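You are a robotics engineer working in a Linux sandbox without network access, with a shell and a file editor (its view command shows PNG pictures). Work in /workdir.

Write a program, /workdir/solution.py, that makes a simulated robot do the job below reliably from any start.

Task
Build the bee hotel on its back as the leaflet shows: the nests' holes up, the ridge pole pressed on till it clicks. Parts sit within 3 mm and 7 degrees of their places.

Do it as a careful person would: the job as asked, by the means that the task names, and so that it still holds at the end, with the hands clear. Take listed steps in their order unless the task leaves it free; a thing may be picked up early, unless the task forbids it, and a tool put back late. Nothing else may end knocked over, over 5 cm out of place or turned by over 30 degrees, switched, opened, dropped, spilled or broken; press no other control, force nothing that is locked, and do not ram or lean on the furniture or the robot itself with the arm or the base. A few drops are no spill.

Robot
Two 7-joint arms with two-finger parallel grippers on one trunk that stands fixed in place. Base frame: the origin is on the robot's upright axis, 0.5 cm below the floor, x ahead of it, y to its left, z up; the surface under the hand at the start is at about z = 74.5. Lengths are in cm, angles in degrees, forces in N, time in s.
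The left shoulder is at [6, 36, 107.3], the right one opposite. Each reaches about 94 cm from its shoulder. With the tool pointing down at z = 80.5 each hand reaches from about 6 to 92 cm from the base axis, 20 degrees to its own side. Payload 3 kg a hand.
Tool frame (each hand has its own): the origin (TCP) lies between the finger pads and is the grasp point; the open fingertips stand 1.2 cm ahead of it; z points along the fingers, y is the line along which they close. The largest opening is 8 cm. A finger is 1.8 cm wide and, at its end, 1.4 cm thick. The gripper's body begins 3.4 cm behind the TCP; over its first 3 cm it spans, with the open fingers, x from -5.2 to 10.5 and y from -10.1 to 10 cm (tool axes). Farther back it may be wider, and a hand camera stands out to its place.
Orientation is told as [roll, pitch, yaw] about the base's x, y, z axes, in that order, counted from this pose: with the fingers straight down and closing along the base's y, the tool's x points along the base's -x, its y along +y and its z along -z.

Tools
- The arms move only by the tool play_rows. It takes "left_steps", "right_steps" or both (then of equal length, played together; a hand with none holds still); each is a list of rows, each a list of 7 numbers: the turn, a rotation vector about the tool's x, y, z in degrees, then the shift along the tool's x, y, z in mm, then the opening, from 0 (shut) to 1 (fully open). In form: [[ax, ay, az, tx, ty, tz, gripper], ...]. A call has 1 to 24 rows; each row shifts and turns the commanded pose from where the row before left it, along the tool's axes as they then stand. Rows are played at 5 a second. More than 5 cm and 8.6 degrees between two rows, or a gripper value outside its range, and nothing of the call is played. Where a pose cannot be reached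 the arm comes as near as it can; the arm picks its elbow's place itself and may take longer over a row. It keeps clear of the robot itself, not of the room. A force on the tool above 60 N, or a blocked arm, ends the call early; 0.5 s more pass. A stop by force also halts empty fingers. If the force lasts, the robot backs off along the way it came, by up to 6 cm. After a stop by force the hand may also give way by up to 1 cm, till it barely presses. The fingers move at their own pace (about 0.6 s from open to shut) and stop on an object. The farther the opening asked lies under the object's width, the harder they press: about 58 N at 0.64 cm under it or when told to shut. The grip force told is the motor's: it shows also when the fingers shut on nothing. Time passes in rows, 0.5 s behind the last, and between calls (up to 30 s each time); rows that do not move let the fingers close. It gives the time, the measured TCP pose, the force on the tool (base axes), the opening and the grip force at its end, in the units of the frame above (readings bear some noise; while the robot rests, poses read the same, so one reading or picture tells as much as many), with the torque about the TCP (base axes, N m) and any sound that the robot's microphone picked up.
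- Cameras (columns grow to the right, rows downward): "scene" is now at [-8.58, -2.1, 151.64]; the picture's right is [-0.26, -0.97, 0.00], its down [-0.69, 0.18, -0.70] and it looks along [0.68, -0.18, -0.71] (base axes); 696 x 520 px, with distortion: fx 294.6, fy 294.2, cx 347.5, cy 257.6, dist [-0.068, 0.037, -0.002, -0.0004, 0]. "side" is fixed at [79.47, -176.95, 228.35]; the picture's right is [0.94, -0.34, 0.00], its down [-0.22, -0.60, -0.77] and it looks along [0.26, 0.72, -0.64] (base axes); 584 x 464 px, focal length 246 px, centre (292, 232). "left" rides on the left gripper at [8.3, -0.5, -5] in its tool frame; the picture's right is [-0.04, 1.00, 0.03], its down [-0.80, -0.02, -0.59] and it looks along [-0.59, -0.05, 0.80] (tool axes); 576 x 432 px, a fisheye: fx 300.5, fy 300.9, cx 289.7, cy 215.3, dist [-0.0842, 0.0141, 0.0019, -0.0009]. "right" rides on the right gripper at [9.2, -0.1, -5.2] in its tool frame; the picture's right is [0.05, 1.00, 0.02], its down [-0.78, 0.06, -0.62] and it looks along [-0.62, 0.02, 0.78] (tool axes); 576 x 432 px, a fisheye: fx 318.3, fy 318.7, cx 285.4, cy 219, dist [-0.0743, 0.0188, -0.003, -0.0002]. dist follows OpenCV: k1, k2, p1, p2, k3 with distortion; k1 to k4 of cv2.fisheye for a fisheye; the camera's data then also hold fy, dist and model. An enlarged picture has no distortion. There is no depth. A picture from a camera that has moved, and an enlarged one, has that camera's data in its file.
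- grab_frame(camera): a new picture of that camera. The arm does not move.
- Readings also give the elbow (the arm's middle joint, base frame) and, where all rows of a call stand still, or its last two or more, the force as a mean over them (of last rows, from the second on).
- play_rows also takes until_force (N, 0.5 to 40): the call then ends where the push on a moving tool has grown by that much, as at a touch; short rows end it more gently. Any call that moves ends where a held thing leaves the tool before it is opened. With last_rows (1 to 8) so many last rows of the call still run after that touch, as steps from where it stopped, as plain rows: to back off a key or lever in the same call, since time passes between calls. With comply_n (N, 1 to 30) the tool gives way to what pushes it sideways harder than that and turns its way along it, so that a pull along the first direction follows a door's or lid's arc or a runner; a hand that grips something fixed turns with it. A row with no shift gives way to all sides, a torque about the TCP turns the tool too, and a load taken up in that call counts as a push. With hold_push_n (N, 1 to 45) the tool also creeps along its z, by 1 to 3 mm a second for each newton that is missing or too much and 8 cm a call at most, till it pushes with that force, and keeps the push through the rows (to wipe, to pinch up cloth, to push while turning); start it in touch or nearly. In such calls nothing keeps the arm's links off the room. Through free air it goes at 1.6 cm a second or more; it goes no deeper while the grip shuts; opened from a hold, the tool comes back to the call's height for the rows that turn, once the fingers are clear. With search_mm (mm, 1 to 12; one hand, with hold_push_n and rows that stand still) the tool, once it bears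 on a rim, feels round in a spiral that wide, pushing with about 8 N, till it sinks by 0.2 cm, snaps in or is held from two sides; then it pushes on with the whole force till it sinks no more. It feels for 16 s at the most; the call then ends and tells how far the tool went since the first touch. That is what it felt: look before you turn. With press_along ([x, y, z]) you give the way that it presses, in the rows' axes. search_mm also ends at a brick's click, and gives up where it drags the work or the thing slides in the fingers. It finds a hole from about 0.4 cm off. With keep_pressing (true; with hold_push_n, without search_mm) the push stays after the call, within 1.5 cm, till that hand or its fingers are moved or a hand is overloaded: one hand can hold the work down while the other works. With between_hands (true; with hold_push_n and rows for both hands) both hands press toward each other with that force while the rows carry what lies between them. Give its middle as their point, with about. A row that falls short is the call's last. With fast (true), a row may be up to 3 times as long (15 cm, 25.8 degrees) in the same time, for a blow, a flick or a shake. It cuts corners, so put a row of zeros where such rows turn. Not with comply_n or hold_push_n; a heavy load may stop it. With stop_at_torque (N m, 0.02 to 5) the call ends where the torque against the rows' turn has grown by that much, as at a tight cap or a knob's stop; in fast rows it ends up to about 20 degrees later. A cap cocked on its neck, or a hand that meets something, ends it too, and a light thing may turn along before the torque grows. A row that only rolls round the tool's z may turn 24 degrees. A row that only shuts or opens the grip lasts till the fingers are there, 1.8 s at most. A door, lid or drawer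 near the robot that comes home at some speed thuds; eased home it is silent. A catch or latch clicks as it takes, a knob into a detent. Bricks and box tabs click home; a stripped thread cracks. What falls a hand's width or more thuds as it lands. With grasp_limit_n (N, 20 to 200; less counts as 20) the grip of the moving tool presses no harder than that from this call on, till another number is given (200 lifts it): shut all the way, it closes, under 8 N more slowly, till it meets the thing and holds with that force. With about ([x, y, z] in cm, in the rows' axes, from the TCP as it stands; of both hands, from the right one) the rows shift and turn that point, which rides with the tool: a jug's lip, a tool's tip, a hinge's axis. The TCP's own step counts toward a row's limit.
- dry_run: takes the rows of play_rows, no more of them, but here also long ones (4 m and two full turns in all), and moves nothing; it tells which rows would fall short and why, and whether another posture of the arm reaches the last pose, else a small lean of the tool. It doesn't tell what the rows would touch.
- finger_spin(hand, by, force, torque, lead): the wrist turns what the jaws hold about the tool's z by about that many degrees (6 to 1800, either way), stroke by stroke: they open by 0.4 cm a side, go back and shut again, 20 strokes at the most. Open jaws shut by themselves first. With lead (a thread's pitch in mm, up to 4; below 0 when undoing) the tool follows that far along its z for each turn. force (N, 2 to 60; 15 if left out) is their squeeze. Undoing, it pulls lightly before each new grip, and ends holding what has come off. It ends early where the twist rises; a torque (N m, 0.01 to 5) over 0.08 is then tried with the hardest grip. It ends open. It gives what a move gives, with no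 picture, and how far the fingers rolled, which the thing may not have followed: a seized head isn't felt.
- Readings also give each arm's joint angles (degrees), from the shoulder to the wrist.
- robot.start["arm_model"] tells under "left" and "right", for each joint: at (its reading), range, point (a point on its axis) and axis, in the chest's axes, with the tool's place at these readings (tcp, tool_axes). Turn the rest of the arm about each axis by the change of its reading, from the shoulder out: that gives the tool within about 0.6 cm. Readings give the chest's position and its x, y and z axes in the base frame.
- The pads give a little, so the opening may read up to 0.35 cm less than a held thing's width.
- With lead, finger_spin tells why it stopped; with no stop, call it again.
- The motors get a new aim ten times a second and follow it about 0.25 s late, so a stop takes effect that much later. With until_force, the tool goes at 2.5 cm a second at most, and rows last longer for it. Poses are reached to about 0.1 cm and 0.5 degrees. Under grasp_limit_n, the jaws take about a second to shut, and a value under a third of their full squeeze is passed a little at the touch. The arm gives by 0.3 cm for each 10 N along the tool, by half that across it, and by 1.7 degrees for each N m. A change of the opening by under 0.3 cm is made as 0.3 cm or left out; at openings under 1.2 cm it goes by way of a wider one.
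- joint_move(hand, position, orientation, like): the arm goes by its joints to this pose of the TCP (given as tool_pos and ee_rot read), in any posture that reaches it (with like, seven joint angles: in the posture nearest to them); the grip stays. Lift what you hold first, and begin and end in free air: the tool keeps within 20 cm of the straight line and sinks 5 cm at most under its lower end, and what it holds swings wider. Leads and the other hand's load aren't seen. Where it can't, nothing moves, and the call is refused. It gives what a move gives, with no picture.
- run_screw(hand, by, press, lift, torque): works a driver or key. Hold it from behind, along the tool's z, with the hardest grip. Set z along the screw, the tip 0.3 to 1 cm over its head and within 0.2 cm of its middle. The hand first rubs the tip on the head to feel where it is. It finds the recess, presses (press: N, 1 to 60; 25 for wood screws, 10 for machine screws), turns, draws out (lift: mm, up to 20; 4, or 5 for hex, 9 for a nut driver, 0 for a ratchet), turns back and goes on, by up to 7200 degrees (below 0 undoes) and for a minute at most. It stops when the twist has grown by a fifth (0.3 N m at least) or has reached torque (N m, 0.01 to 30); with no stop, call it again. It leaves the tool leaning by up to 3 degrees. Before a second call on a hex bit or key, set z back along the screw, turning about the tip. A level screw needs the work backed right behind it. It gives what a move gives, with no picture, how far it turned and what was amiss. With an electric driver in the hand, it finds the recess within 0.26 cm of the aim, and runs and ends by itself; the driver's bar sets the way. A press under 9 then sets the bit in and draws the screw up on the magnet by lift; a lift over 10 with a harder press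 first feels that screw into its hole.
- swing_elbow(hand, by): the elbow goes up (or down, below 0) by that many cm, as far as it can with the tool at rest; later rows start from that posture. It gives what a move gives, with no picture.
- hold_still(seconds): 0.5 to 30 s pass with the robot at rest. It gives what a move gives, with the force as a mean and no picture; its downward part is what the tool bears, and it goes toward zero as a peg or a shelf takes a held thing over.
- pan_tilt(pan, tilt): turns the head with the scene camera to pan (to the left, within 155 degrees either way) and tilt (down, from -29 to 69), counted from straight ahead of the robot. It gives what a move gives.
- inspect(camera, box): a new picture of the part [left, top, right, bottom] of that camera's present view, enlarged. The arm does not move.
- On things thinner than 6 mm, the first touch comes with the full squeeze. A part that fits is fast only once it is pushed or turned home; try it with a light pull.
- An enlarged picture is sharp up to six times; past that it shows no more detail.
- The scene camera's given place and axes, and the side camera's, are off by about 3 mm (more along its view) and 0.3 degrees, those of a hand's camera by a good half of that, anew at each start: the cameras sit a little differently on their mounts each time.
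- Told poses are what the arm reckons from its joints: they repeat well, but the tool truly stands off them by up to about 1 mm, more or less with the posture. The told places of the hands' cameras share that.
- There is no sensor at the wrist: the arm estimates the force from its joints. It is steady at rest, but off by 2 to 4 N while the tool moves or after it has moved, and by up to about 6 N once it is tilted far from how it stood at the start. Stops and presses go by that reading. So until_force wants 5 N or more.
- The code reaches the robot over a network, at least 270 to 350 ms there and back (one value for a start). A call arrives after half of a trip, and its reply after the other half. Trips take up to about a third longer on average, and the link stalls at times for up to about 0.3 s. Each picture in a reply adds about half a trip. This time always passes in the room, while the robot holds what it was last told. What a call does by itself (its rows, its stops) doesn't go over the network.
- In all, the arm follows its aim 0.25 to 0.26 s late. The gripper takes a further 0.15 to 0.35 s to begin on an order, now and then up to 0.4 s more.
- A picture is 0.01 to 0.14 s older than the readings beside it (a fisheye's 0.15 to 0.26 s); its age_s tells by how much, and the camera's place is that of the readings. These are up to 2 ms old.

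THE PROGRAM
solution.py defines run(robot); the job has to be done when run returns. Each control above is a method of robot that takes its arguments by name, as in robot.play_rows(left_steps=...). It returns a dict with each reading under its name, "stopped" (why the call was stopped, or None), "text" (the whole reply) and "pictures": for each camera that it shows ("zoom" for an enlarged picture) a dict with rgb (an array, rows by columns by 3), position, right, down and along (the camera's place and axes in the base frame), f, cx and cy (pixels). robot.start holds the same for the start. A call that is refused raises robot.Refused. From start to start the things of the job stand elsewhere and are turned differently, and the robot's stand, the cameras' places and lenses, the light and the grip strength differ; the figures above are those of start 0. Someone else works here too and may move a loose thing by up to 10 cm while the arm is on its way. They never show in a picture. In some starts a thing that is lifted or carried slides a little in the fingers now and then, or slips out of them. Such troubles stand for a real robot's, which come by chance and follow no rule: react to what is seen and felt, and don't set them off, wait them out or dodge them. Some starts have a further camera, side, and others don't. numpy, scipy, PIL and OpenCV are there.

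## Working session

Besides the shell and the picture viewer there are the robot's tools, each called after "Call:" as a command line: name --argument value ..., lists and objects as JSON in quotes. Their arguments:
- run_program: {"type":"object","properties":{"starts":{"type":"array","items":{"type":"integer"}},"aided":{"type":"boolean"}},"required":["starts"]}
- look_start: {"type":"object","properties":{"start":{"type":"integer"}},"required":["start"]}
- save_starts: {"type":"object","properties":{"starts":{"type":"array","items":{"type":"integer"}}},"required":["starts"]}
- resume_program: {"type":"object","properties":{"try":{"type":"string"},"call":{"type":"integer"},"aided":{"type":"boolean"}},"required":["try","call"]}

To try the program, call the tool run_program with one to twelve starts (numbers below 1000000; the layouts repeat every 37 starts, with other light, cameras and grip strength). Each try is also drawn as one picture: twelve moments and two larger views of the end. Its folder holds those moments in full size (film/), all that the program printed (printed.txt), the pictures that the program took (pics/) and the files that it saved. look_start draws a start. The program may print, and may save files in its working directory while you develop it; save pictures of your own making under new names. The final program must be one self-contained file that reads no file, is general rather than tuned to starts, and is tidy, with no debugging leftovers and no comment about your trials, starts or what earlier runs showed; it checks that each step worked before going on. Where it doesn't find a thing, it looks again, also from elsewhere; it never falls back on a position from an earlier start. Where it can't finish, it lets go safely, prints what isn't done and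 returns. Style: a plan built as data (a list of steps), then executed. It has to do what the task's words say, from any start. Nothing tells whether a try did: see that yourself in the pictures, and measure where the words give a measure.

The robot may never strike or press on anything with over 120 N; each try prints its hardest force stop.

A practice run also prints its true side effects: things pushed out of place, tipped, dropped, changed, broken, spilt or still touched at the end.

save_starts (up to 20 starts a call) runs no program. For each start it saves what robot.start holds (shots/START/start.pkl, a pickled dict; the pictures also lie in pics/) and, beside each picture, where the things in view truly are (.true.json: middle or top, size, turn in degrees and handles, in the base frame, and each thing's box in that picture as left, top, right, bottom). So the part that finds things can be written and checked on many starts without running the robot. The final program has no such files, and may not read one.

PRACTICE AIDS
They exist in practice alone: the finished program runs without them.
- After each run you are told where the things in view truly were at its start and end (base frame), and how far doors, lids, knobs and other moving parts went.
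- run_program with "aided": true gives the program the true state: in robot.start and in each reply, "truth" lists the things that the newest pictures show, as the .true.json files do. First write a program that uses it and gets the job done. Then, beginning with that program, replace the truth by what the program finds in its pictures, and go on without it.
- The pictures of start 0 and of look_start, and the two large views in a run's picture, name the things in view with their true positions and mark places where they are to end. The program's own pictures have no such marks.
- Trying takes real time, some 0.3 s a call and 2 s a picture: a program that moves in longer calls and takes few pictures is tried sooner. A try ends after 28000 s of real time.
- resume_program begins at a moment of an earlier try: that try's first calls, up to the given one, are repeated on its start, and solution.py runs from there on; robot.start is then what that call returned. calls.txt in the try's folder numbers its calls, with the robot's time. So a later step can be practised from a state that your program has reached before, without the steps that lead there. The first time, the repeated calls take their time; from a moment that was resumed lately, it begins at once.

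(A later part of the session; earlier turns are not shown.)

```bash
cd /workdir; cat src/h_scout.py src/i_builder.py; cat dev/hooks.py
```

```text
# ---------------------------------------------------------------------------- looking about

SURVEY_HEIGHT = 117.0
SURVEY_SPOTS = ((49, 58), (68, 48), (49, 35), (68, 16), (49, 12))
# The looks at the shell that tell how a camera sits: distance, yaw off the arm's line, slant.
GAUGING_LOOKS = ((34, 0, 30), (18, 0, 48), (20, 0, 4), (19, 45, 46), (20, 90, 24), (19, -45, 46),
                 (20, -100, 36), (19, -180, 24), (30, -180, 4))
# How far a pose is likely to be off, and how far it may be.
ON_TABLE = (STANDING, (0.5, 0.5, 0.08, 0.1, 0.1, 12.0))
IN_FINGERS = ((0.12, 0.04, 0.08, 0.3, 0.5, 0.5), (0.5, 0.08, 0.5, 1.0, 7.0, 1.5))
IN_OTHER_HAND = (LOOSELY, (0.4, 0.4, 0.4, 3.0, 3.0, 3.0))
TURNED = (LOOSELY, (0.6, 0.6, 0.4, 5.0, 5.0, 36.0))
IN_SEAT = ((0.08, 0.08, 0.06, 0.3, 0.3, 1.5), (0.12, 0.12, 1.2, 2.0, 2.0, 4.0))
SHELL_PLAYS = ((0.15, 0.15, 0.1, 0.03, 0.03, 0.6), (0.8, 0.8, 0.1, 0.03, 0.03, 4.0))
SCATTER = np.random.default_rng(1).permuted(np.linspace([-1.25] * 6, 1.25, 16), axis=0)
BORE_SHADE = 0.85    # the middle of the pole's end is darker than this where it is bored


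class Scout:
    """Moves the arms about and keeps the bench up to date."""

    def __init__(self, robot):
        self.arms = [Arm(robot, side) for side in ("left", "right")]
        self.bench = Bench()

    def park(self, arm):
        home = tool_pose((34, 58 * arm.sign, SURVEY_HEIGHT - 4))
        if gap(arm.tool, home) > 3:
            arm.move(*route(self.bench, arm, home))

    def travel(self, arm, goal, meeting=None):
        for other in self.arms:
            if other not in (arm, meeting):
                self.park(other)
        arm.move(*route(self.bench, arm, goal), stride=3.0 if arm.load else 4.5)

    def can_look_from(self, arm, tool):
        return (arm.reaches(tool, FULL_STRETCH - 1) and tool[2, 3] > self.bench.table + 12
                and min(clearance(arm, tool, FULL_OPENING, self.bench.cloud())) > 2)

    def overview(self, shift=(0, 0)):
        """Enlarged pictures of the whole table; the leaflet is looked for on the way."""
        views, wide = [], []
        for arm, (x, y) in itertools.product(self.arms, np.add(SURVEY_SPOTS, shift)):
            arm.asked = FULL_OPENING
            self.travel(arm, tool_pose((x, y * arm.sign, SURVEY_HEIGHT)))
            views.append(arm.look([(x + ahead, y * arm.sign, USUAL_TABLE + 4) for ahead in (-11, 48)]))
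            if not self.bench.leaflet and x < 60 and y < 45:
                wide.append(arm.look())
        if wide:
            self.bench.find_leaflet(wide)
        return views

    def gauge(self, arm):
        """Measures the shell's size and place, and how the arm's camera sits, from several sides."""
        bench, shell, views = self.bench, self.bench.shell, []
        for distance, yaw, slant in GAUGING_LOOKS:
            point = shell.place((0, 2, RIM))
            tool = arm.aimed_at(point, distance, heading(arm.outward(point)) + yaw * arm.sign, slant)
            if self.can_look_from(arm, tool):
                arm.asked = FULL_OPENING
                self.travel(arm, tool)
                views.append(arm.look(shell.skin if distance > 25 else None))
        if len(views) < 2:
            return
        trial = shell.copy(shell.at)
        for some in (views[:1], views[:2], views):
            fit(trial, some, bench.things(but=shell), (0.4, 0.4, 0.5, 0.03, 0.03, 1.0), scale_play=0.015, lens=len(some) > 1, searches=2)
        if np.mean([belief(match(trial, view, bench.things(but=shell))) for view in views]) < SURE:
            arm.lens_fix = np.eye(4)
            raise Lost("the shell is not where it was seen")
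        for thing in [shell, *bench.parts]:
            thing.scale = trial.scale
        bench.shift_shell(trial.at)
        bench.table, arm.gauged = trial.at[2, 3], len(views) > 4

    def survey(self):
        """Finds the shell and all loose parts afresh, from other places too if one is missing."""
        bench = self.bench
        for part in list(bench.parts):
            if part.seat is None and not self.holder(part):
                bench.forget(part)
        for shift in ((0, 0), (7, -7), (-6, 8)):
            views = self.overview(shift)
            if bench.find_shell(views):
                if not any(arm.gauged for arm in self.arms):
                    self.gauge(min(self.arms, key=lambda arm: np.linalg.norm(arm.shoulder - bench.shell.middle)))
                bench.find_parts(views)
                if not bench.missing():
                    return
        if not bench.shell:
            raise Lost("the shell is nowhere to be seen")

    def holder(self, part):
        return next((arm for arm in self.arms if arm.load is part), None)

    def refit(self, thing, view, plays, frame=None):
        """A thing's pose as a picture shows it: within the narrow play, unless the wide one fits clearly better."""
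        others, (narrow, wide) = self.bench.things(but=thing), plays
        frame = pose(thing.middle) if frame is None else frame
        guesses = [(narrow, np.zeros(6)), (wide, np.zeros(6)), *((np.multiply(wide, 0.5), dice * wide) for dice in SCATTER)]
        best = (SURE - 0.08, None)
        for play, step in guesses:
            trial = thing.copy(nudge(step, frame) @ thing.at)
            fit(trial, [view], others, play, frame, searches=2)
            found = match(trial, view, others)
            if found.edges > best[0] + 0.08 and belief(found) > SURE:
                best = found.edges, trial.at
            if best[0] > 0.62:
                break
        if best[1] is None:
            raise Lost(f"the {thing.kind} is not where it should be")
        return best[1]

    def find_bore(self, pole):
        """Looks at the ends of the lying pole, and turns its model round if the bore is at the other one."""
        bench, shades = self.bench, {}
        if pole.known_way_up:
            return
        for aside, end, arm in itertools.product((0, 20, -20, 40, -40, 55, -55), (0, 1), self.arms):
            point = pole.place(Z * POLE[2] * end)
            tool = arm.aimed_at(point, 24, heading(pole.at[:3, 2]) + 180 * end + aside, 46)
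            rings = [np.c_[ring(radius, 12), np.full(12, POLE[2] * end)] for radius in (0.12, 0.66)]
            if end not in shades and self.can_look_from(arm, tool) and arm.sight.moved_to(tool).sees(pole.place(rings[1]), bench.things(but=pole)).all():
                arm.asked = FULL_OPENING
                self.travel(arm, tool)
                view = arm.look(pole.skin)
                pole.at = self.refit(pole, view, ON_TABLE)
                bore, face = (np.median(sample(view.image, view.project(pole.place(points)))[:, 0]) for points in rings)
                shades[end] = bore / face
                if abs(shades[end] - BORE_SHADE) > 0.1:
                    break
        if shades.get(1, BORE_SHADE) < shades.get(0, BORE_SHADE):
            pole.at = nudge(np.r_[0, 0, 0, 0, 0, 180], pose(pole.middle)) @ pole.at
        pole.known_way_up = bool(shades)


# ---------------------------------------------------------------------------- building

ATTEMPTS = 8


class Builder(Scout):
    """Carries out the plan."""

    def grasp(self, thing, grip):
        arm, giver = grip.arm, self.holder(thing)
        width = grip.clamp.width * thing.scale

        def above(by):
            return shifted(thing.at @ inverse(grip.hold), Z * by)

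        arm.asked = min(FULL_OPENING, width + PICK_GAP)
        self.travel(arm, above(5), meeting=giver)
        thing.at = self.refit(thing, arm.look(), IN_OTHER_HAND if giver else ON_TABLE)
        if not arm.can_go(above(0)) or not arm.feel(above(3.5), above(0)):
            raise Setback(f"the fingers did not get round the {thing.kind}")
        arm.settle(above(0), within=0.12)
        arm.open_to(0)
        if abs(arm.opening + 0.1 - width) > 0.2 + (0.55 if grip.clamp.cost == ROUGH else 0.08) * width:
            arm.open_to(max(width, arm.opening) + PICK_GAP)
            raise Lost(f"the fingers missed the {thing.kind}")
        arm.load, arm.grip = thing, grip._replace(cost=0.0)

    def pick(self, part, grip):
        arm, giver = grip.arm, self.holder(part)
        self.grasp(part, grip)
        if giver:
            self.let_go(giver, PICK_GAP)
            giver.move(giver.tool @ pose(-Z * 14), stride=2.0)
        else:
            arm.rise(2.5)
        if grip.clamp.cost == ROUGH:
            part.at = self.refit(part, arm.look(), TURNED, pose(arm.tool[:3, 3]))
            arm.grip = arm.grip._replace(hold=inverse(arm.tool) @ part.at)

    def let_go(self, arm, clear_by):
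        arm.load = None
        arm.open_to(arm.opening + 0.1 + clear_by)

    def check_load(self, arm, view):
        """Sees how the part sits in the fingers; if it has slid far, its way has to be planned anew."""
        part, before = arm.load, arm.grip.hold
        part.at = self.refit(part, view, IN_FINGERS, arm.tool)
        arm.grip = arm.grip._replace(hold=inverse(arm.tool) @ part.at)
        if gap(before, arm.grip.hold) > 0.45 or angle_between(before, arm.grip.hold) > 4:
            raise Setback(f"the {part.kind} slid in the fingers")

    def check_shell(self, view):
        bench = self.bench
        bench.shift_shell(flat_pose(*bench.shell.at[:2, 3], bench.table, heading(bench.shell.at[:3, 0])))
        bench.shift_shell(self.refit(bench.shell, view, SHELL_PLAYS))

    def carry(self, arm, goal):
        self.travel(arm, goal @ inverse(arm.grip.hold))
        view = arm.look()
        self.check_load(arm, view)
        return view

    def set_down(self, arm, goal):
        self.travel(arm, shifted(goal @ inverse(arm.grip.hold), Z * 1.5))
        arm.settle(shifted(goal @ inverse(arm.grip.hold), Z * 1.5), within=0.15)
        arm.feel(shifted(goal @ inverse(arm.grip.hold), -Z * 0.15), force=6, stride=0.2)
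        self.let_go(arm, PICK_GAP)
        arm.rise(4)

    def insert(self, arm, step, hop):
        """Lines the part up over its seat, feels it in and lets it go."""
        bench, part = self.bench, arm.load

        def over_seat(height, aside=0.0):
            return bench.in_shell(shifted(hop.goal, Z * (height - FLOOR) + aside * step.seat[:3, 1]))

        def tool_at(*place):
            return over_seat(*place) @ inverse(arm.grip.hold)

        def left_to(height):
            return part.at[2, 3] - over_seat(height)[2, 3]

        self.check_shell(self.carry(arm, over_seat(FLOOR + ROOF[2] + 1.0, step.aside)))
        way = [tool_at(height, step.aside) for height in (FLOOR + ROOF[2] + 0.5, step.entry + 0.5)]
        if not arm.can_go(tool_at(FLOOR + hop.short)) or not arm.feel(*way):
            raise Setback(f"the {part.kind} did not get down to its seat")
        view = arm.look()
        self.check_load(arm, view)
        self.check_shell(view)
        arm.settle(tool_at(step.entry + 0.35))
        if not arm.feel(shifted(arm.tool, -Z * left_to(step.entry - 0.7)), force=6, stride=0.15):
            arm.push_down(9, search_mm=3)
            if left_to(step.entry - 0.5) > 0:
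                raise Setback(f"the {part.kind} did not find its way in")
        end = FLOOR + hop.short
        if left_to(end) > 0.05:
            arm.feel(shifted(arm.tool, -Z * (left_to(end) + 0.15 * (hop.short == 0))), force=12, stride=0.3)
        for force in (15, 30):
            if left_to(end) > 0.25:
                arm.push_down(force, search_mm=2)
        if left_to(end) > 1.0:
            raise Setback(f"the {part.kind} stuck on its way down")
        self.let_go(arm, RELEASE_GAP)
        part.seat = hop.goal
        arm.rise(5)

    def press(self, arm, part, clicks):
        """Presses a part home with the shut fingers."""
        top = part.place((*part.shape.corners[:, :2].mean(axis=0), part.shape.size[2]))
        tips = (np.clip(-6 * arm.tool[2, 0], -0.9, 0.9), 0, FINGERTIP)
        home = shifted(arm.tool, top - apply(arm.tool, tips))
        arm.asked = 0.0
        arm.move(shifted(home, Z * 3.3), stride=0.5)
        arm.feel(shifted(home, -Z * 0.3), stride=0.25)
        for force in (20, 35, 45):
            if not arm.heard_click and (clicks or arm.tool[2, 3] > home[2, 3] + 0.1):
                arm.push_down(force)
        arm.rise(3.5)

    def height_over_seat(self, arm, part):
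        """Looks whether a part is in its seat, and how far it stands proud."""
        view = arm.look()
        self.check_shell(view)
        seen = self.refit(part, view, IN_SEAT, part.at)
        return (apply(seen, part.shape.corners) - apply(part.at, part.shape.corners))[:, 2].max()

    def make_fast(self, arm, part, step):
        arm.heard_click = False
        if step.clicks or self.height_over_seat(arm, part) > 0.18:
            self.press(arm, part, step.clicks)
            if self.height_over_seat(arm, part) > 0.28:
                raise Setback(f"the {part.kind} does not go home")

    def next_hop(self, step):
        """The part to use for a step, and the next carry that it needs."""
        held = [(arm.load, arm.grip) for arm in self.arms if arm.load]
        choices = held or [(part, None) for part in self.bench.loose(step.kind)]
        for part, grip in choices:
            if step.clicks and not grip:
                self.find_bore(part)
            hop = Planner(self.bench, self.arms, part).next_hop(step, grip)
            if hop:
                return part, hop
        raise Lost(f"the {step.kind} cannot be brought to its seat" if choices else f"no {step.kind} is to be seen")

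    def build(self, step):
        """One step of the plan, from wherever its part is now."""
        for _ in range(9):
            part, hop = self.next_hop(step)
            arm = hop.grip.arm
            if not arm.load:
                self.pick(part, hop.grip)
            elif hop.to == "table":
                self.carry(arm, shifted(hop.goal, Z * 1.5))
                self.set_down(arm, hop.goal)
            elif hop.to == "hand":
                self.carry(arm, hop.goal)
                self.pick(part, hop.next)
            else:
                self.insert(arm, step, hop)
                return self.make_fast(arm, part, step)
        raise Setback(f"the {step.kind} got no nearer to its seat")

    def put_aside(self, part, keep_free=np.zeros((0, 3))):
        """Stands a part on a free spot, from the hand or from where it is."""
        for _ in range(2):
            arm, planner = self.holder(part), Planner(self.bench, self.arms, part, keep_free)
            hop = planner.to_table([arm.grip] if arm else planner.grips(part.at))
            if not hop:
                raise Setback(f"there is no free place for the {part.kind}")
            if arm:
                return self.set_down(arm, hop.goal)
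            self.pick(part, hop.grip)

    def place_shell(self, steps):
        """Slides the shell to where these steps are in reach, if they are not."""
        bench = self.bench
        drag = plan_drag(bench, self.arms, steps)
        if drag:
            arm = drag.grip.arm
            for part in drag.in_the_way:
                self.put_aside(part, drag.swept)
            self.grasp(bench.shell, drag.grip)
            arrived = arm.feel(*(at @ inverse(drag.grip.hold) for at in drag.way), force=25, stride=1.0)
            self.let_go(arm, PICK_GAP)
            arm.rise(8)
            self.check_shell(arm.look())
            if not arrived:
                raise Lost("the shell met something on its way")

    def recover(self, trouble):
        """Takes the working hand clear after a setback, and looks round afresh if something is lost."""
        lost = isinstance(trouble, Lost)
        for arm in self.arms:
            arm.play([])
            arm.mishaps.append(arm.tool)
            if arm.load and arm.opening < 0.3 * arm.grip.clamp.width:
                arm.load, lost = None, True
            if arm.tool[2, 3] < self.bench.table + 16:
                arm.rise(min(7, self.bench.table + 17 - arm.tool[2, 3]))
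        if lost:
            for arm in self.arms:
                if arm.load:
                    self.put_aside(arm.load)
            self.survey()

    def insist(self, action, *arguments):
        trouble = None
        for _ in range(ATTEMPTS):
            try:
                if trouble:
                    self.recover(trouble)
                return action(*arguments)
            except Setback as setback:
                trouble = setback
        raise trouble

    def prepare(self):
        self.insist(self.survey)
        self.insist(self.place_shell, PLAN)
        for arm in self.arms:
            if not arm.gauged:
                self.insist(self.gauge, arm)

    def stand_clear(self):
        for arm in self.arms:
            if arm.load:
                self.put_aside(arm.load)
            arm.asked = FULL_OPENING
            self.park(arm)


def run(robot):
    builder, left = Builder(robot), list(PLAN)
    try:
        builder.prepare()
        while left:
            builder.insist(builder.build, left[0])
            left.pop(0)
        print("The bee hotel is built.")
    except (Setback, robot.Refused) as trouble:
        print(f"Stopped, as {trouble}. Not built in: {', '.join(step.kind for step in left)}.")
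    builder.stand_clear()

# ---- dev hooks
import pickle as _pk, time as _time, os as _os
np.set_printoptions(precision=2, suppress=True, linewidth=170)
_LOG = open('log.txt', 'w'); _N = [0]; _T0 = _time.time(); _LAST = {'t': 0}
def log(*a): print('[%4.0f|%4.0f]' % (_time.time() - _T0, _LAST['t']), *a, file=_LOG, flush=True)
def desc(T): return '(%.2f %.2f %.2f|yaw %.1f tilt %.1f)' % (*T[:3, 3], heading(T[:3, 0]), np.degrees(np.arccos(np.clip(T[2, 2], -1, 1))))
_look = Arm.look
_STATE = [lambda: None]; _BENCH=[]
def _dlook(self, points=None, tag=None):
    v = _look(self, points); v.number = _N[0]; _N[0] += 1
    p = dict(v.picture); p['rgb'] = cv2.imencode('.png', np.asarray(p['rgb']))[1]
    _pk.dump(dict(picture=p, side=self.side, tool=v.tool, opening=v.opening, lens_fix=self.lens_fix, tag=tag, state=_STATE[0](), joints=self.read('joint angles')), open('v%03d.pkl' % v.number, 'wb'))
    return v
Arm.look = _dlook
def _state(B):
    f=lambda t: t and (t.kind,t.at,t.scale,t.shape.size[0],t.seat,B.racks.index(t.rack) if t.rack in B.racks else None)
    return dict(table=B.table,shell=f(B.shell),leaflet=f(B.leaflet),parts=[f(t) for t in B.parts],racks=[f(t) for t in B.racks],footprints=B.footprints)
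_binit = Bench.__init__
def _dbinit(self):
    _binit(self); _BENCH[:]=[self]; _STATE[0]=lambda: _state(self)
Bench.__init__ = _dbinit
_play = Arm.play
def _dplay(self, rows, **o):
    ok=_play(self, rows, **o); r=self.reply; _LAST['t']=r['t']
    extra={k:v for k,v in r.items() if not k.startswith(('left_','right_','chest','head')) and 'joints allow' not in k and k not in ('t','text','pictures','stopped')}
    if o or not ok or extra or not rows: log('    play',self.side[0],len(rows),{k:v for k,v in o.items() if k!='press_along'} or '',desc(self.tool@POINTING_DOWN),'F',self.read('force'),'open',self.read('opening'),(r['stopped'] or '').split(': ',1)[-1],extra or '')
    return ok
Arm.play=_dplay

if 'Builder' in globals():
    def _wrap(cls,name,before=None,after=None):
        f=getattr(cls,name)
        def g(self,*a,**k):
            if before: before(self,*a,**k)
            try: r=f(self,*a,**k)
            except Setback as e:
                if not hasattr(e,'told'): e.told=1; log('!!',name,type(e).__name__,e)
                raise
            if after: after(self,r,*a,**k)
            return r
        setattr(cls,name,g)
    def _rel(a,b): return '%s %s'%((inverse(a)@b)[:3,3],turn_between(a,b).round(1))
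    def _refit(self,r,thing,view,plays,frame=None):
        m=match(thing.copy(r),view,self.bench.things(but=thing)); f=pose(thing.middle) if frame is None else frame
        log('  refit',thing.kind,'v%d'%view.number,_rel(f,r@inverse(thing.at)@f),np.array(m))
    _wrap(Scout,'refit',after=_refit)
    _wrap(Scout,'gauge',after=lambda s,r,arm: log('gauge',arm.side,desc(s.bench.shell.at),round(s.bench.shell.scale,4),_rel(np.eye(4),arm.lens_fix)))
    def _surveyed(s,r):
        log('survey done; missing',s.bench.missing())
        if not _os.path.exists('bench.pkl'): _pk.dump((_state(s.bench),{a.side:a.lens_fix for a in s.arms}),open('bench.pkl','wb'))
    _wrap(Scout,'survey',after=_surveyed)
    _wrap(Builder,'build',before=lambda s,step: log('STEP',[k for k,p in enumerate(PLAN) if p is step],step.kind))
    _wrap(Planner,'next_hop',after=lambda s,h,step,held=None: s.bench is _BENCH[0] and log('  hop',s.part.middle,h and (h.to,h.grip.arm.side,'cost %.1f short %.2f'%(h.cost,h.short),'pitch %.0f'%np.degrees(np.arcsin(np.clip((s.part.at@inverse(h.grip.hold))[2,0],-1,1))),desc(h.goal))))
    _wrap(Arm,'settle',after=lambda s,r,goal,**k: log('    settled',_rel(goal,s.tool)))
    _wrap(Builder,'let_go',before=lambda s,arm,c: log('  let go at',desc(inverse(s.bench.shell.at)@arm.load.at),'F',arm.read('force')))
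    _wrap(Builder,'recover',before=lambda s,t: log('!!! RECOVER',type(t).__name__,t))
    _wrap(Builder,'height_over_seat',after=lambda s,r,arm,part: log('  proud %.2f'%r))
    _wrap(Builder,'put_aside',before=lambda s,part,*a: log('  aside',part.kind,part.middle))
    _wrap(Scout,'find_bore',after=lambda s,r,pole: log('  bore',pole.known_way_up,desc(pole.at)))
    _pd=plan_drag
    def plan_drag(b,a,s):
        d=_pd(b,a,s); log('drag',d and (desc(b.shell.at),desc(d.way[-1]),d.grip.arm.side,[p.kind for p in d.in_the_way])); return d
    _run=run
    def run(robot):
        try: _run(robot); log('END')
        except Exception:
            import traceback; log('CRASH',traceback.format_exc()); print('CRASH')
```

```bash
cd /workdir; grep -v "RECOVER\|fell short" runs/013_start88/log.txt | cut -c1-170 | head -120 | grep -v "settled"; echo; sed 's/ [cd][LR][0-3]\b//g' /tmp/p1.txt /tmp/p2.txt | cut -c1-250; ps aux | grep t10 | head
```

```text
[  77|  88] gauge left (67.31 4.70 74.67|yaw -158.6 tilt 0.1) 0.975 [0.17 0.14 0.07] [ 0.2 -0.2  0. ]
[ 125|  88] survey done; missing {}
[ 153|  88] drag ('(67.31 4.70 74.67|yaw -158.6 tilt 0.1)', '(57.31 -1.30 74.67|yaw -128.6 tilt 0.1)', 'right', ['cane bundle'])
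[ 153|  88]   aside cane bundle [51.34 -4.22 77.79]
[ 171| 127]   refit cane bundle v24 [-0.14  0.09 -0.04] [-0.   0.   0.2] [0.95 0.95 1.  ]
[ 174| 132]     play l 12 {'until_force': 8.0} (51.23 -4.11 80.23|yaw -37.1 tilt 0.0) F [-0.3  0.3  0.2] open 5.2  
[ 176| 134]     play l 0  (51.23 -4.12 80.24|yaw -37.1 tilt 0.0) F [-0.4  0.3  0.3] open 3.72  
[ 185| 142]     play l 9 {'until_force': 6} (56.02 -20.06 80.24|yaw -34.8 tilt 0.4) F [ 1.8 -1.1  1.6] open 3.72  
[ 185| 142]   let go at (19.50 18.94 -0.13|yaw -161.2 tilt 0.4) F [ 1.8 -1.1  1.6]
[ 187| 144]     play l 0  (56.02 -20.06 80.24|yaw -35.3 tilt 0.4) F [ 0.2 -0.4  1. ] open 5.2  
[ 198| 159]   refit shell v25 [-0.02  0.14 -0.02] [-0.1 -0.  -0. ] [0.9  1.   0.79]
[ 201| 163]     play r 12 {'until_force': 8.0} (60.45 2.15 79.58|yaw 111.5 tilt 0.2) F [ 1.1 -1.1  3.3] open 2.6  
[ 203| 165]     play r 0  (60.45 2.14 79.59|yaw 111.5 tilt 0.2) F [ 1.2 -0.7  3.4] open 1.16  
[ 211| 171]     play r 15 {'until_force': 25} (52.73 -6.98 79.59|yaw 141.3 tilt 0.1) F [ 1.8 -1.9  1.6] open 1.16  
[ 211| 171]   let go at (0.00 0.00 0.00|yaw -0.0 tilt 0.0) F [ 1.8 -1.9  1.6]
[ 212| 173]     play r 0  (52.72 -6.98 79.59|yaw 141.3 tilt 0.4) F [ 2.6 -2.5  1.7] open 2.68  
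[ 216| 176]   refit shell v26 [ 0.09  0.02 -0.03] [-0.  -0.  -0.2] [0.9  0.98 0.95]
[ 253| 217] gauge right (57.47 -1.38 74.66|yaw -129.0 tilt 0.0) 0.9749 [ 0.05 -0.16 -0.09] [-0.1  0.   0.1]
[ 253| 217] STEP [0] gable block
[ 254| 217]   hop [68.62 36.49 76.85] ('seat', 'left', 'cost 2.6 short 1.75', 'pitch 0', '(0.00 10.23 1.40|yaw 0.0 tilt 0.0)')
[ 263| 231]   refit gable block v36 [0.09 0.01 0.01] [ 0.  -0.  -0.1] [0.99 0.95 1.  ]
[ 265| 236]     play l 12 {'until_force': 8.0} (69.90 34.45 79.05|yaw -55.1 tilt 0.1) F [-0.1  0.5  1. ] open 4.92  
[ 266| 238]     play l 0  (69.90 34.45 79.05|yaw -55.1 tilt 0.1) F [0.  0.6 0.7] open 3.44  
[ 269| 240]   hop [68.67 36.55 79.29] ('seat', 'left', 'cost 2.6 short 1.75', 'pitch 0', '(0.00 10.23 1.40|yaw 0.0 tilt 0.0)')
[ 276| 244]   refit gable block v37 [-0.    0.06  0.05] [-0.1  0.1 -0.3] [0.81 0.99 1.  ]
[ 276| 244]   refit shell v37 [0.02 0.1  0.08] [ 0.   0.  -0.4] [0.88 0.91 0.59]
[ 280| 249]     play l 11 {'until_force': 8.0} (63.73 -9.42 83.53|yaw -129.9 tilt 0.1) F [ 0.  0. -1.] open 3.44  
[ 282| 249]   refit gable block v38 [0.02 0.03 0.06] [ 0.  -0.  -0.7] [0.84 0.98 1.  ]
[ 282| 249]   refit shell v38 [-0.05 -0.06  0.  ] [ 0.  -0.   0.4] [0.85 0.87 0.53]
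[ 287| 254]     play l 7 {'until_force': 6} (63.55 -9.31 82.28|yaw -129.9 tilt 0.1) F [ 0.4  0.4 -0.5] open 3.44  
[ 288| 255]     play l 1 {'until_force': 12} (63.53 -9.29 82.19|yaw -129.9 tilt 0.1) F [1.2 0.4 0.6] open 3.44  
[ 288| 255]   let go at (-0.01 10.03 3.10|yaw 0.1 tilt 0.1) F [1.2 0.4 0.6]
[ 289| 257]     play l 0  (63.54 -9.29 82.20|yaw -129.9 tilt 0.4) F [ 1.1 -0.2 -0.5] open 4.32  
[ 293| 259]   refit shell v39 [0.03 0.   0.02] [0.  0.  0.1] [0.89 0.92 0.66]
[ 293| 259]   refit gable block v39 [ 0.04 -0.03  0.05] [ 0.1  0.1 -0.2] [0.95 0.99 1.  ]
[ 293| 259]   proud 0.06
[ 293| 259] STEP [1] roof board
[ 293| 259]   hop [52.61 31.73 79.12] ('seat', 'left', 'cost 0.0 short 0.00', 'pitch -0', '(5.84 10.46 1.40|yaw 148.0 tilt 0.0)')
[ 297| 264]   refit roof board v40 [0.01 0.1  0.  ] [-0.  -0.  -0.2] [0.9 0.8 1. ]
[ 299| 269]     play l 11 {'until_force': 8.0} (52.65 31.86 82.05|yaw -132.3 tilt 0.1) F [ 1.9 -0.5  0.8] open 2.72  
[ 301| 270]     play l 0  (52.66 31.85 82.05|yaw -132.3 tilt 0.1) F [ 1.8 -0.3  0.7] open 1.36  
[ 303| 272]   hop [52.58 31.84 81.58] ('seat', 'left', 'cost 0.0 short 0.00', 'pitch 0', '(5.84 10.46 1.40|yaw 148.0 tilt 0.0)')
[ 311| 277]   refit roof board v41 [-0.08  0.03  0.01] [ 0.  -0.1  0.4] [0.88 0.76 0.76]
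[ 311| 277]   refit shell v41 [0.01 0.01 0.01] [-0.  -0.  -0.1] [0.9  0.85 0.7 ]
[ 316| 282]     play l 11 {'until_force': 8.0} (62.06 -12.37 85.68|yaw -160.6 tilt 0.2) F [-0.7 -0.8 -0.6] open 1.36  
[ 317| 282]   refit roof board v42 [-0.   -0.01 -0.01] [ 0.   0.1 -0.1] [0.87 0.8  0.76]
[ 317| 282]   refit shell v42 [ 0.   -0.01  0.01] [-0. -0.  0.] [0.87 0.89 0.66]
[ 322| 287]     play l 7 {'until_force': 6} (61.89 -12.12 84.78|yaw -160.5 tilt 0.3) F [-0.9 -1.3  2.9] open 1.36  
[ 326| 290]     play l 8 {'until_force': 12} (61.87 -12.15 82.62|yaw -160.6 tilt 0.2) F [0.  1.4 3.7] open 1.36  
[ 326| 290]   let go at (5.75 10.16 1.30|yaw 148.1 tilt 0.2) F [0.  1.4 3.7]
[ 329| 292]     play l 0  (61.87 -12.16 82.63|yaw -160.6 tilt 0.4) F [ 1.6  0.2 -0.5] open 2.28  
[ 332| 294]   refit shell v43 [ 0.27  0.03 -0.01] [ 0.   0.  -1.2] [0.91 0.96 0.7 ]
[ 332| 294]   refit roof board v43 [-0.03  0.06  0.01] [-0.1 -0.1  1.4] [0.88 0.76 1.  ]
[ 332| 294]   proud 0.01
[ 332| 294] STEP [2] roof board
[ 332| 294]   hop [49.05 35.05 79.12] ('seat', 'left', 'cost 0.0 short 0.00', 'pitch -0', '(-5.84 10.46 1.40|yaw -148.0 tilt 0.0)')
[ 336| 299]   refit roof board v44 [ 0.06  0.01 -0.02] [ 0.  -0.  -0.5] [0.84 0.66 1.  ]
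[ 338| 304]     play l 12 {'until_force': 8.0} (49.20 35.11 82.02|yaw -132.5 tilt 0.1) F [0.3 0.2 1. ] open 2.76  
[ 340| 307]     play l 0  (49.09 35.08 82.13|yaw -132.5 tilt 0.4) F [ 0.4  0.5 -0.5] open 1.36  
[ 342| 309]   hop [49.03 35.08 81.58] ('seat', 'left', 'cost 0.0 short 0.00', 'pitch 0', '(-5.84 10.46 1.40|yaw -148.0 tilt 0.0)')
[ 349| 314]   refit roof board v45 [-0.13  0.06  0.02] [-0.  -0.1  0.3] [0.84 0.71 0.75]
[ 350| 314]   refit shell v45 [-0.02  0.02 -0.  ] [ 0.  0. -0.] [0.85 0.91 0.84]
[ 354| 319]     play l 12 {'until_force': 8.0} (69.48 -3.35 85.73|yaw -97.7 tilt 0.0) F [ 0.1 -0.2  0.4] open 1.36  
[ 356| 319]   refit roof board v46 [ 0.03 -0.02  0.05] [ 0.1 -0.1 -0. ] [0.85 0.69 0.77]
[ 356| 319]   refit shell v46 [-0.01 -0.05 -0.05] [ 0. -0. -0.] [0.85 0.87 0.85]
[ 366| 326]     play l 7 {'until_force': 6} (69.22 -3.38 84.78|yaw -97.9 tilt 0.2) F [ 1.4  0.2 -0.8] open 1.36 the force on the tool changed by as much as was asked; the
[ 417| 345]     play l 5 {'hold_push_n': 9, 'search_mm': 3} (69.33 -3.69 82.69|yaw -97.2 tilt 0.3) F [3.3 1.2 6.8] open 1.36  {'the left tool went since the first touch':
[ 417| 345]   let go at (-5.60 10.53 1.35|yaw -147.3 tilt 0.4) F [3.3 1.2 6.8]
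[ 421| 347]     play l 0  (69.32 -3.68 82.68|yaw -97.2 tilt 0.2) F [ 1.5 -0.4 -0.6] open 2.28  
[ 424| 350]   refit shell v47 [ 0.18 -0.64 -0.01] [0.  0.  2.2] [0.8  0.77 0.84]
[ 424| 350]   refit roof board v47 [0.   0.07 0.01] [-0.1  0.  -1.6] [0.97 0.79 1.  ]
[ 424| 350]   proud 0.01
[ 424| 350] STEP [3] ridge pole
[ 429| 357]   refit ridge pole v48 [-0.07  0.13 -0.02] [-0.  -0.  -0.1] [0.79 0.96 1.  ]
[ 429| 357]   bore True (41.93 17.64 75.74|yaw -172.2 tilt 90.0)
[ 430| 357]   hop [43.61 13.96 75.74] ('table', 'left', 'cost 15.1 short 0.00', 'pitch 33', '(77.80 13.38 75.74|yaw -160.0 tilt 90.0)')
[ 435| 364]   refit ridge pole v49 [ 0.05 -0.16  0.03] [-0.   0.  -0.1] [0.94 0.99 1.  ]
[ 437| 368]     play l 11 {'until_force': 8.0} (42.50 16.16 76.30|yaw 159.8 tilt 33.1) F [-1.9 -1.2  0.4] open 6.0  
[ 439| 370]     play l 0  (42.51 16.16 76.31|yaw 159.8 tilt 33.1) F [-1.7 -0.3  1.1] open 1.92  
[ 442| 372]   refit ridge pole v50 [ 1.2  -0.45  0.01] [-3.3  1.2 46.7] [0.92 0.97 0.91]
[ 443| 372]   hop [46.28 14.84 78.33] ('table', 'left', 'cost 6.2 short 0.00', 'pitch 33', '(76.02 15.50 75.74|yaw -120.0 tilt 90.0)')
[ 463| 387]   refit ridge pole v51 [-0.03 -0.02 -0.  ] [-0.  -0.   0.2] [0.94 0.98 0.95]
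[ 468| 393]     play l 9 {'until_force': 6} (76.06 15.37 76.39|yaw 56.8 tilt 31.9) F [-1.1 -1.1  4.1] open 1.92  
[ 468| 393]   let go at (-24.95 3.63 1.14|yaw 29.8 tilt 89.8) F [-1.1 -1.1  4.1]
[ 470| 395]     play l 0  (76.05 15.37 76.39|yaw 56.9 tilt 31.7) F [-0.3 -1.4  0.1] open 3.4  
[ 471| 397]   bore True (76.10 15.49 75.79|yaw -98.4 tilt 89.8)
[ 472| 397]   hop [74.1  11.97 75.8 ] ('hand', 'left', 'cost 0.3 short 0.00', 'pitch -0', '(48.00 0.00 97.66|yaw -60.0 tilt 0.0)')
[ 478| 406]   refit ridge pole v52 [-0.3   0.1  -0.03] [ 0.  -0.  -0.5] [0.92 0.97 1.  ]
[ 481| 411]     play l 12 {'until_force': 8.0} (74.74 13.79 76.15|yaw -120.1 tilt 0.5) F [ 1.2 -1.4  2.5] open 3.4  
[ 482| 412]     play l 0  (74.73 13.80 76.15|yaw -120.1 tilt 0.5) F [ 0.3 -1.   0.4] open 2.04  
[ 485| 414]   hop [73.74 12.05 78.25] ('hand', 'left', 'cost 0.3 short 0.00', 'pitch -0', '(48.00 0.00 97.66|yaw -60.0 tilt 0.0)')
[ 496| 423]   refit ridge pole v53 [ 0.03 -0.01 -0.02] [ 0.  -0.1 -0.1] [0.89 0.89 0.69]
[ 504| 429]   refit ridge pole v54 [ 0.07 -0.13 -0.07] [-0.4 -0.  -0.1] [0.8  0.94 1.  ]
[ 508| 434]     play r 12 {'until_force': 8.0} (47.89 0.06 105.09|yaw 119.9 tilt 0.7) F [1.  0.  0.1] open 3.56  
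[ 510| 436]     play r 0  (47.91 0.07 105.12|yaw 119.9 tilt 0.8) F [ 2.1  0.  -0.9] open 2.08  
[ 510| 436]   let go at (4.54 -9.05 22.82|yaw 67.7 tilt 0.8) F [-5.2  0.5  2.7]
[ 512| 438]     play l 0  (47.69 0.47 99.64|yaw 159.2 tilt 90.3) F [-6.   0.3  2.5] open 3.52  
[ 514| 441]   hop [ 47.95   0.07 101.52] ('seat', 'right', 'cost 0.3 short 0.00', 'pitch 1', '(0.00 13.74 1.40|yaw 0.0 tilt 0.0)')
[ 522| 449]     play l 0  (38.01 31.16 104.96|yaw -22.6 tilt 53.3) F [-4.4 -0.3  0.9] open 3.52  
[ 523| 450]     play r 0  (47.88 0.11 105.07|yaw 119.9 tilt 0.9) F [ 0.7  0.8 -0.3] open 2.08  
[ 523| 450] STEP [3] ridge pole
[ 523| 450]   hop [ 47.91   0.06 101.48] ('seat', 'right', 'cost 0.3 short 0.00', 'pitch 1', '(0.00 13.74 1.40|yaw 0.0 tilt 0.0)')
[ 524| 451]     play l 14  (38.00 31.25 104.93|yaw -22.6 tilt 53.4) F [-4.8 -0.6 -0.1] open 3.52  {'left hand out of reach, approached as far as the arm can': 'row 2 (row
[ 526| 453]     play l 0  (38.00 31.24 104.93|yaw -22.6 tilt 53.3) F [-4.8 -0.6 -0.1] open 3.52  
[ 527| 454]     play r 0  (47.88 0.10 105.07|yaw 119.9 tilt 0.9) F [ 0.7  0.9 -0.3] open 2.08  
[ 527| 454] STEP [3] ridge pole
[ 527| 454]   hop [ 47.91   0.05 101.48] ('seat', 'right', 'cost 0.3 short 0.00', 'pitch 1', '(0.00 13.74 1.40|yaw 0.0 tilt 0.0)')

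L/0 29s [ 0. -2.] 30 right [] | wR0 wR0 gR0 gR0 nR1 g>t9 gR4 rR1 rR0 r>h8 rR0
L/1 27s  | wR6 wL2 gL2 gR0 nR3 gable block:FAIL roof board:FAIL roof board:FAIL r>t25 r>h6 rR1
L/2 27s [-8.  0.] 0 right ['dril'] | wL0 wL0 gL0 gR0 nR1 cR4 g>t11 gR4 rL0 rL0 r>t12 r>h0 rL0
L/3 29s [-10.   2.] -60 right ['dril', 'ridg'] | wL0 wR0 gR0 gR0 nR1 gL4 rL0 rL0 r>h0 rL0
L/4 13s  | wL0 wL2 gL1 gL0 nR1 gL4 rL0 rL0 r>h6 rL0
L/5 36s [-6.  0.] 0 left [] | wL0 wL0 gL2 gR0 nR1 dR4 gL4 rL0 rL0 r>t6 r>h0 rL0
L/6 54s [-10.   0.] 15 left ['dril'] | wL0 wL0 gL0 gL0 nR1 dR10 gL4 rL0 rL0 r>h7 rL0
L/7 33s [-6.  4.] 15 right [] | wL2 wL0 gL0 gL0 nR1 gL6 rR0 rR0 r>h1 rR0
L/8 46s [-10.   0.] 0 left ['dril', 'dril'] | wL0 wL0 gR0 gL0 nR1 gable block:FAIL rL0 rL0 r>t7 r>h0 rL0
L/9 54s  | wR0 wR0 gR0 gR0 nR1 g>t14 gR5 rR0 rR0 r>t19 r>h8 rR0
L/10 52s [-10.   6.] 0 right ['nest'] | wR0 wL0 gR1 gL0 nR1 gable block:FAIL rL0 rL0 ridge pole:FAIL
L/11 30s [-10.   4.] 60 right ['cane'] | wL1 wL1 gL1 gL0 nR1 dR4 dR7 g>t21 gR4 rL0 rL0 r>h1 rL0
L/12 20s [-14.   4.] 0 right ['cane'] | wR0 wL2 gR0 gL1 nR1 gL5 rL0 rL0 r>h1 rR0
L/13 29s [ -4. -10.] 90 right ['cane', 'cane', 'cane'] | wR0 wR0 gR0 gL0 nR1 dR7 gable block:FAIL rL0 rL0 r>h1 rR0
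L/14 70s [-4. -4.] -45 right ['cane'] | wR0 wL0 gR0 gR0 nR3 cR5 g>t14 gR4 rL0 rL0 ridge pole:FAIL
L/15 25s [-2.  4.] 60 right [] | wR0 wL0 gR0 gR0 nR1 gL4 rL0 rL0 r>t11 r>h0 rR0
L/16 11s  | wR1 wR0 gL1 gR0 nL1 gL5 rL0 rL0 r>t5 r>h0 rL0
L/17 21s [-6. -2.] 30 left [] | wL1 wR0 gL0 gR1 nL1 g>t10 gL5 rL0 rL0 r>h0 rL0
L/18 29s [-10. -12.] 75 right ['dril'] | wL2 wL2 gL0 gL1 nR5 dR4 gL5 rL0 rL0 r>h1 rL0
L/19 6s [-14.   8.] 0 right ['gabl'] STUCK | wL0 wR1 gR1 gL0 nL1 gable block:FAIL rL0 rL0 r>h2 rL0
L/20 31s [-12.   4.] 30 right ['cane'] | wL0 wL0 gL0 gL0 nR1 gL5 rL0 rL0 r>h2 rL0
L/21 35s  | wR0 wR0 gR0 gR0 nR1 gR5 rR0 rR0 r>t15 r>h2 rR0
L/22 13s [-14.   0.] 0 right ['cane'] | wL0 wL0 gR0 gR0 nR1 gL4 rL0 rL0 r>h0 rL0
L/23 27s  | wR2 wL0 gL1 gR1 nR1 gable block:FAIL rR8 rL3 r>t15 r>h6 rR6
L/24 22s [-10.   2.] 0 left [] | wL0 wL1 gL0 gL1 nR1 gL5 rL0 rL0 r>h3 rL0
L/25 23s [-8. -2.] 0 left [] | wL2 wL0 gR0 gL1 nR1 dR4 gable block:FAIL rL0 rL0 r>h2 rL0
L/26 36s [-14.   0.] -105 right ['cane', 'ridg'] | wL0 wL0 gL0 gL0 nR1 gL5 rL0 rL0 r>h0 rL0
L/27 54s [0. 8.] 120 right [] | wR0 wR0 gR0 gR0 nR1 g>t13 gR4 rL0 rL0 r>h2 rL0
L/28 18s  | wR0 wR0 gR0 gR0 nR1 gR7 rR0 rR0 r>t7 r>h0 rR0
L/29 29s [ -8. -14.] 45 left ['dril', 'dril', 'cane', 'dril'] | wL0 wL0 gL0 gL0 nest block:FAIL dR7 gL5 rL0 rL0 r>h1 rL0
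L/30 16s  | wL0 wL0 gL0 gL0 nR1 g>t15 gR4 rL0 rR0 r>t8 r>h0 rR0
L/31 49s [-2. -2.] 60 right [] | wR1 wR0 gL2 gL0 nL1 dR7 gL4 rL0 rL0 r>t6 r>h0 rL0
L/32 29s  | wL0 wL0 gL0 gL0 nR1 cR4 gL5 rR0 rL0 r>t18 r>h3 rR0
L/33 30s [-12.  -2.] 0 right ['dril'] | wR0 wL0 gR0 gL0 nR1 gL4 rL0 rL0 r>t6 r>h0 rR0
L/34 12s [-6.  4.] -30 left [] | wR0 wR0 gL0 gR0 nR1 gL5 rL0 rL0 r>h1 rR0
L/35 21s [-4.  4.] 0 right [] | wR0 wR0 gR0 gR0 nR1 g>t14 gL7 rR0 rR0 r>h1 rR0
L/36 29s [-8. -6.] 60 right ['cane'] | wL0 wR0 gR0 gL0 nR1 dR5 gL5 rL0 rL0 r>t13 r>h4 rR0
agent     3713  0.0  0.0   4320  2676 ?        S    21:12   0:00 grep t10
```

```bash
cd /workdir; ls runs/013_start88 | grep -v "^v"; grep -n "STEP \[3\]" runs/013_start78/log.txt | head -1; awk '/STEP \[3\]/{f=1} f' runs/013_start78/log.txt | head -30 | cut -c1-330
```

```text
bench.pkl
calls.txt
film
film.png
log.txt
pics
printed.txt
solution.py
65:[ 315| 280] STEP [3] ridge pole
[ 315| 280] STEP [3] ridge pole
[ 320| 288]   refit ridge pole v45 [ 0.01  0.17 -0.04] [-0.   0.  -0.1] [0.83 0.9  1.  ]
[ 320| 288]   bore True (57.20 61.56 75.92|yaw 62.7 tilt 90.0)
[ 321| 288]   hop [56.19 57.59 75.92] ('hand', 'left', 'cost 5.1 short 0.00', 'pitch 0', '(48.00 0.00 97.83|yaw -60.0 tilt 0.0)')
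[ 328| 298]   refit ridge pole v46 [-0.02 -0.28 -0.01] [ 0.  -0.  -0.1] [0.92 0.94 1.  ]
[ 330| 303]     play l 12 {'until_force': 8.0} (56.66 59.25 76.28|yaw -104.4 tilt 0.3) F [0.3 0.3 1.9] open 3.59  
[ 330| 303]     settled [-0.05 -0.   -0.02] [ 0.3 -0.   0. ]
[ 332| 304]     play l 0  (56.66 59.25 76.29|yaw -104.5 tilt 0.3) F [0.1 0.5 2.1] open 2.05  
[ 334| 306]   hop [56.15 57.26 78.39] ('hand', 'left', 'cost 5.1 short 0.00', 'pitch 0', '(48.00 0.00 97.83|yaw -60.0 tilt 0.0)')
[ 344| 314]   refit ridge pole v47 [ 0.06  0.01 -0.  ] [-0.  -0.1 -0.2] [0.82 0.89 0.77]
[ 352| 321]   refit ridge pole v48 [-0.09 -0.09  0.08] [-1.  -0.5  0.1] [0.81 0.88 1.  ]
[ 356| 325]     play r 12 {'until_force': 8.0} (47.76 0.01 105.41|yaw 119.8 tilt 23.0) F [-1.4  0.3  0.1] open 3.63  
[ 356| 325]     settled [ 0.01  0.09 -0.  ] [ 0.  -0.2  0. ]
[ 357| 327]     play r 0  (47.84 0.01 105.43|yaw 119.9 tilt 23.0) F [ 1.6  1.7 -0.2] open 2.17  
[ 357| 327]   let go at (8.85 -14.52 23.18|yaw 23.8 tilt 1.2) F [ 0.   2.6 -1.4]
[ 359| 328]     play l 0  (47.78 0.41 99.99|yaw -178.7 tilt 90.2) F [-2.3  1.3  0.7] open 3.55  
[ 361| 331]   hop [ 47.87   0.   102.08] ('seat', 'right', 'cost 3.5 short 1.75', 'pitch -23', '(0.00 13.74 1.40|yaw -60.0 tilt 0.0)')
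[ 366| 336] !! build Setback the left arm fell short
[ 366| 336] !!! RECOVER Setback the left arm fell short
[ 367| 337]     play l 0  (37.98 31.10 105.11|yaw -22.5 tilt 53.4) F [-0.6  0.8  0.8] open 3.55  
[ 368| 338]     play r 0  (47.82 0.06 105.43|yaw 119.8 tilt 23.0) F [-1.6  2.2 -1.1] open 2.17  
[ 368| 338] STEP [3] ridge pole
[ 369| 338]   hop [ 47.85   0.01 102.1 ] ('seat', 'right', 'cost 3.5 short 1.75', 'pitch -23', '(0.00 13.74 1.40|yaw -60.0 tilt 0.0)')
[ 370| 340]     play l 14  (37.97 31.21 105.13|yaw -22.5 tilt 52.9) F [0.1 1.1 1.1] open 3.55  {'left hand out of reach, approached as far as the arm can': 'row 2 (row 2: joint 5, 6 at its end (1 is at the shoulder); short by 2.3 cm and 5.0 degrees)'}
[ 370| 340] !! build Setback the left arm fell short
[ 370| 340] !!! RECOVER Setback the left arm fell short
[ 371| 341]     play l 0  (37.98 31.21 105.13|yaw -22.4 tilt 52.9) F [0.1 1.3 1.1] open 3.55  
[ 372| 342]     play r 0  (47.82 0.05 105.43|yaw 119.8 tilt 23.0) F [-1.9  0.8 -1.4] open 2.17  
[ 372| 342] STEP [3] ridge pole
[ 372| 342]   hop [ 47.85   0.   102.1 ] ('seat', 'right', 'cost 3.5 short 1.75', 'pitch -23', '(0.00 13.74 1.40|yaw -60.0 tilt 0.0)')
```

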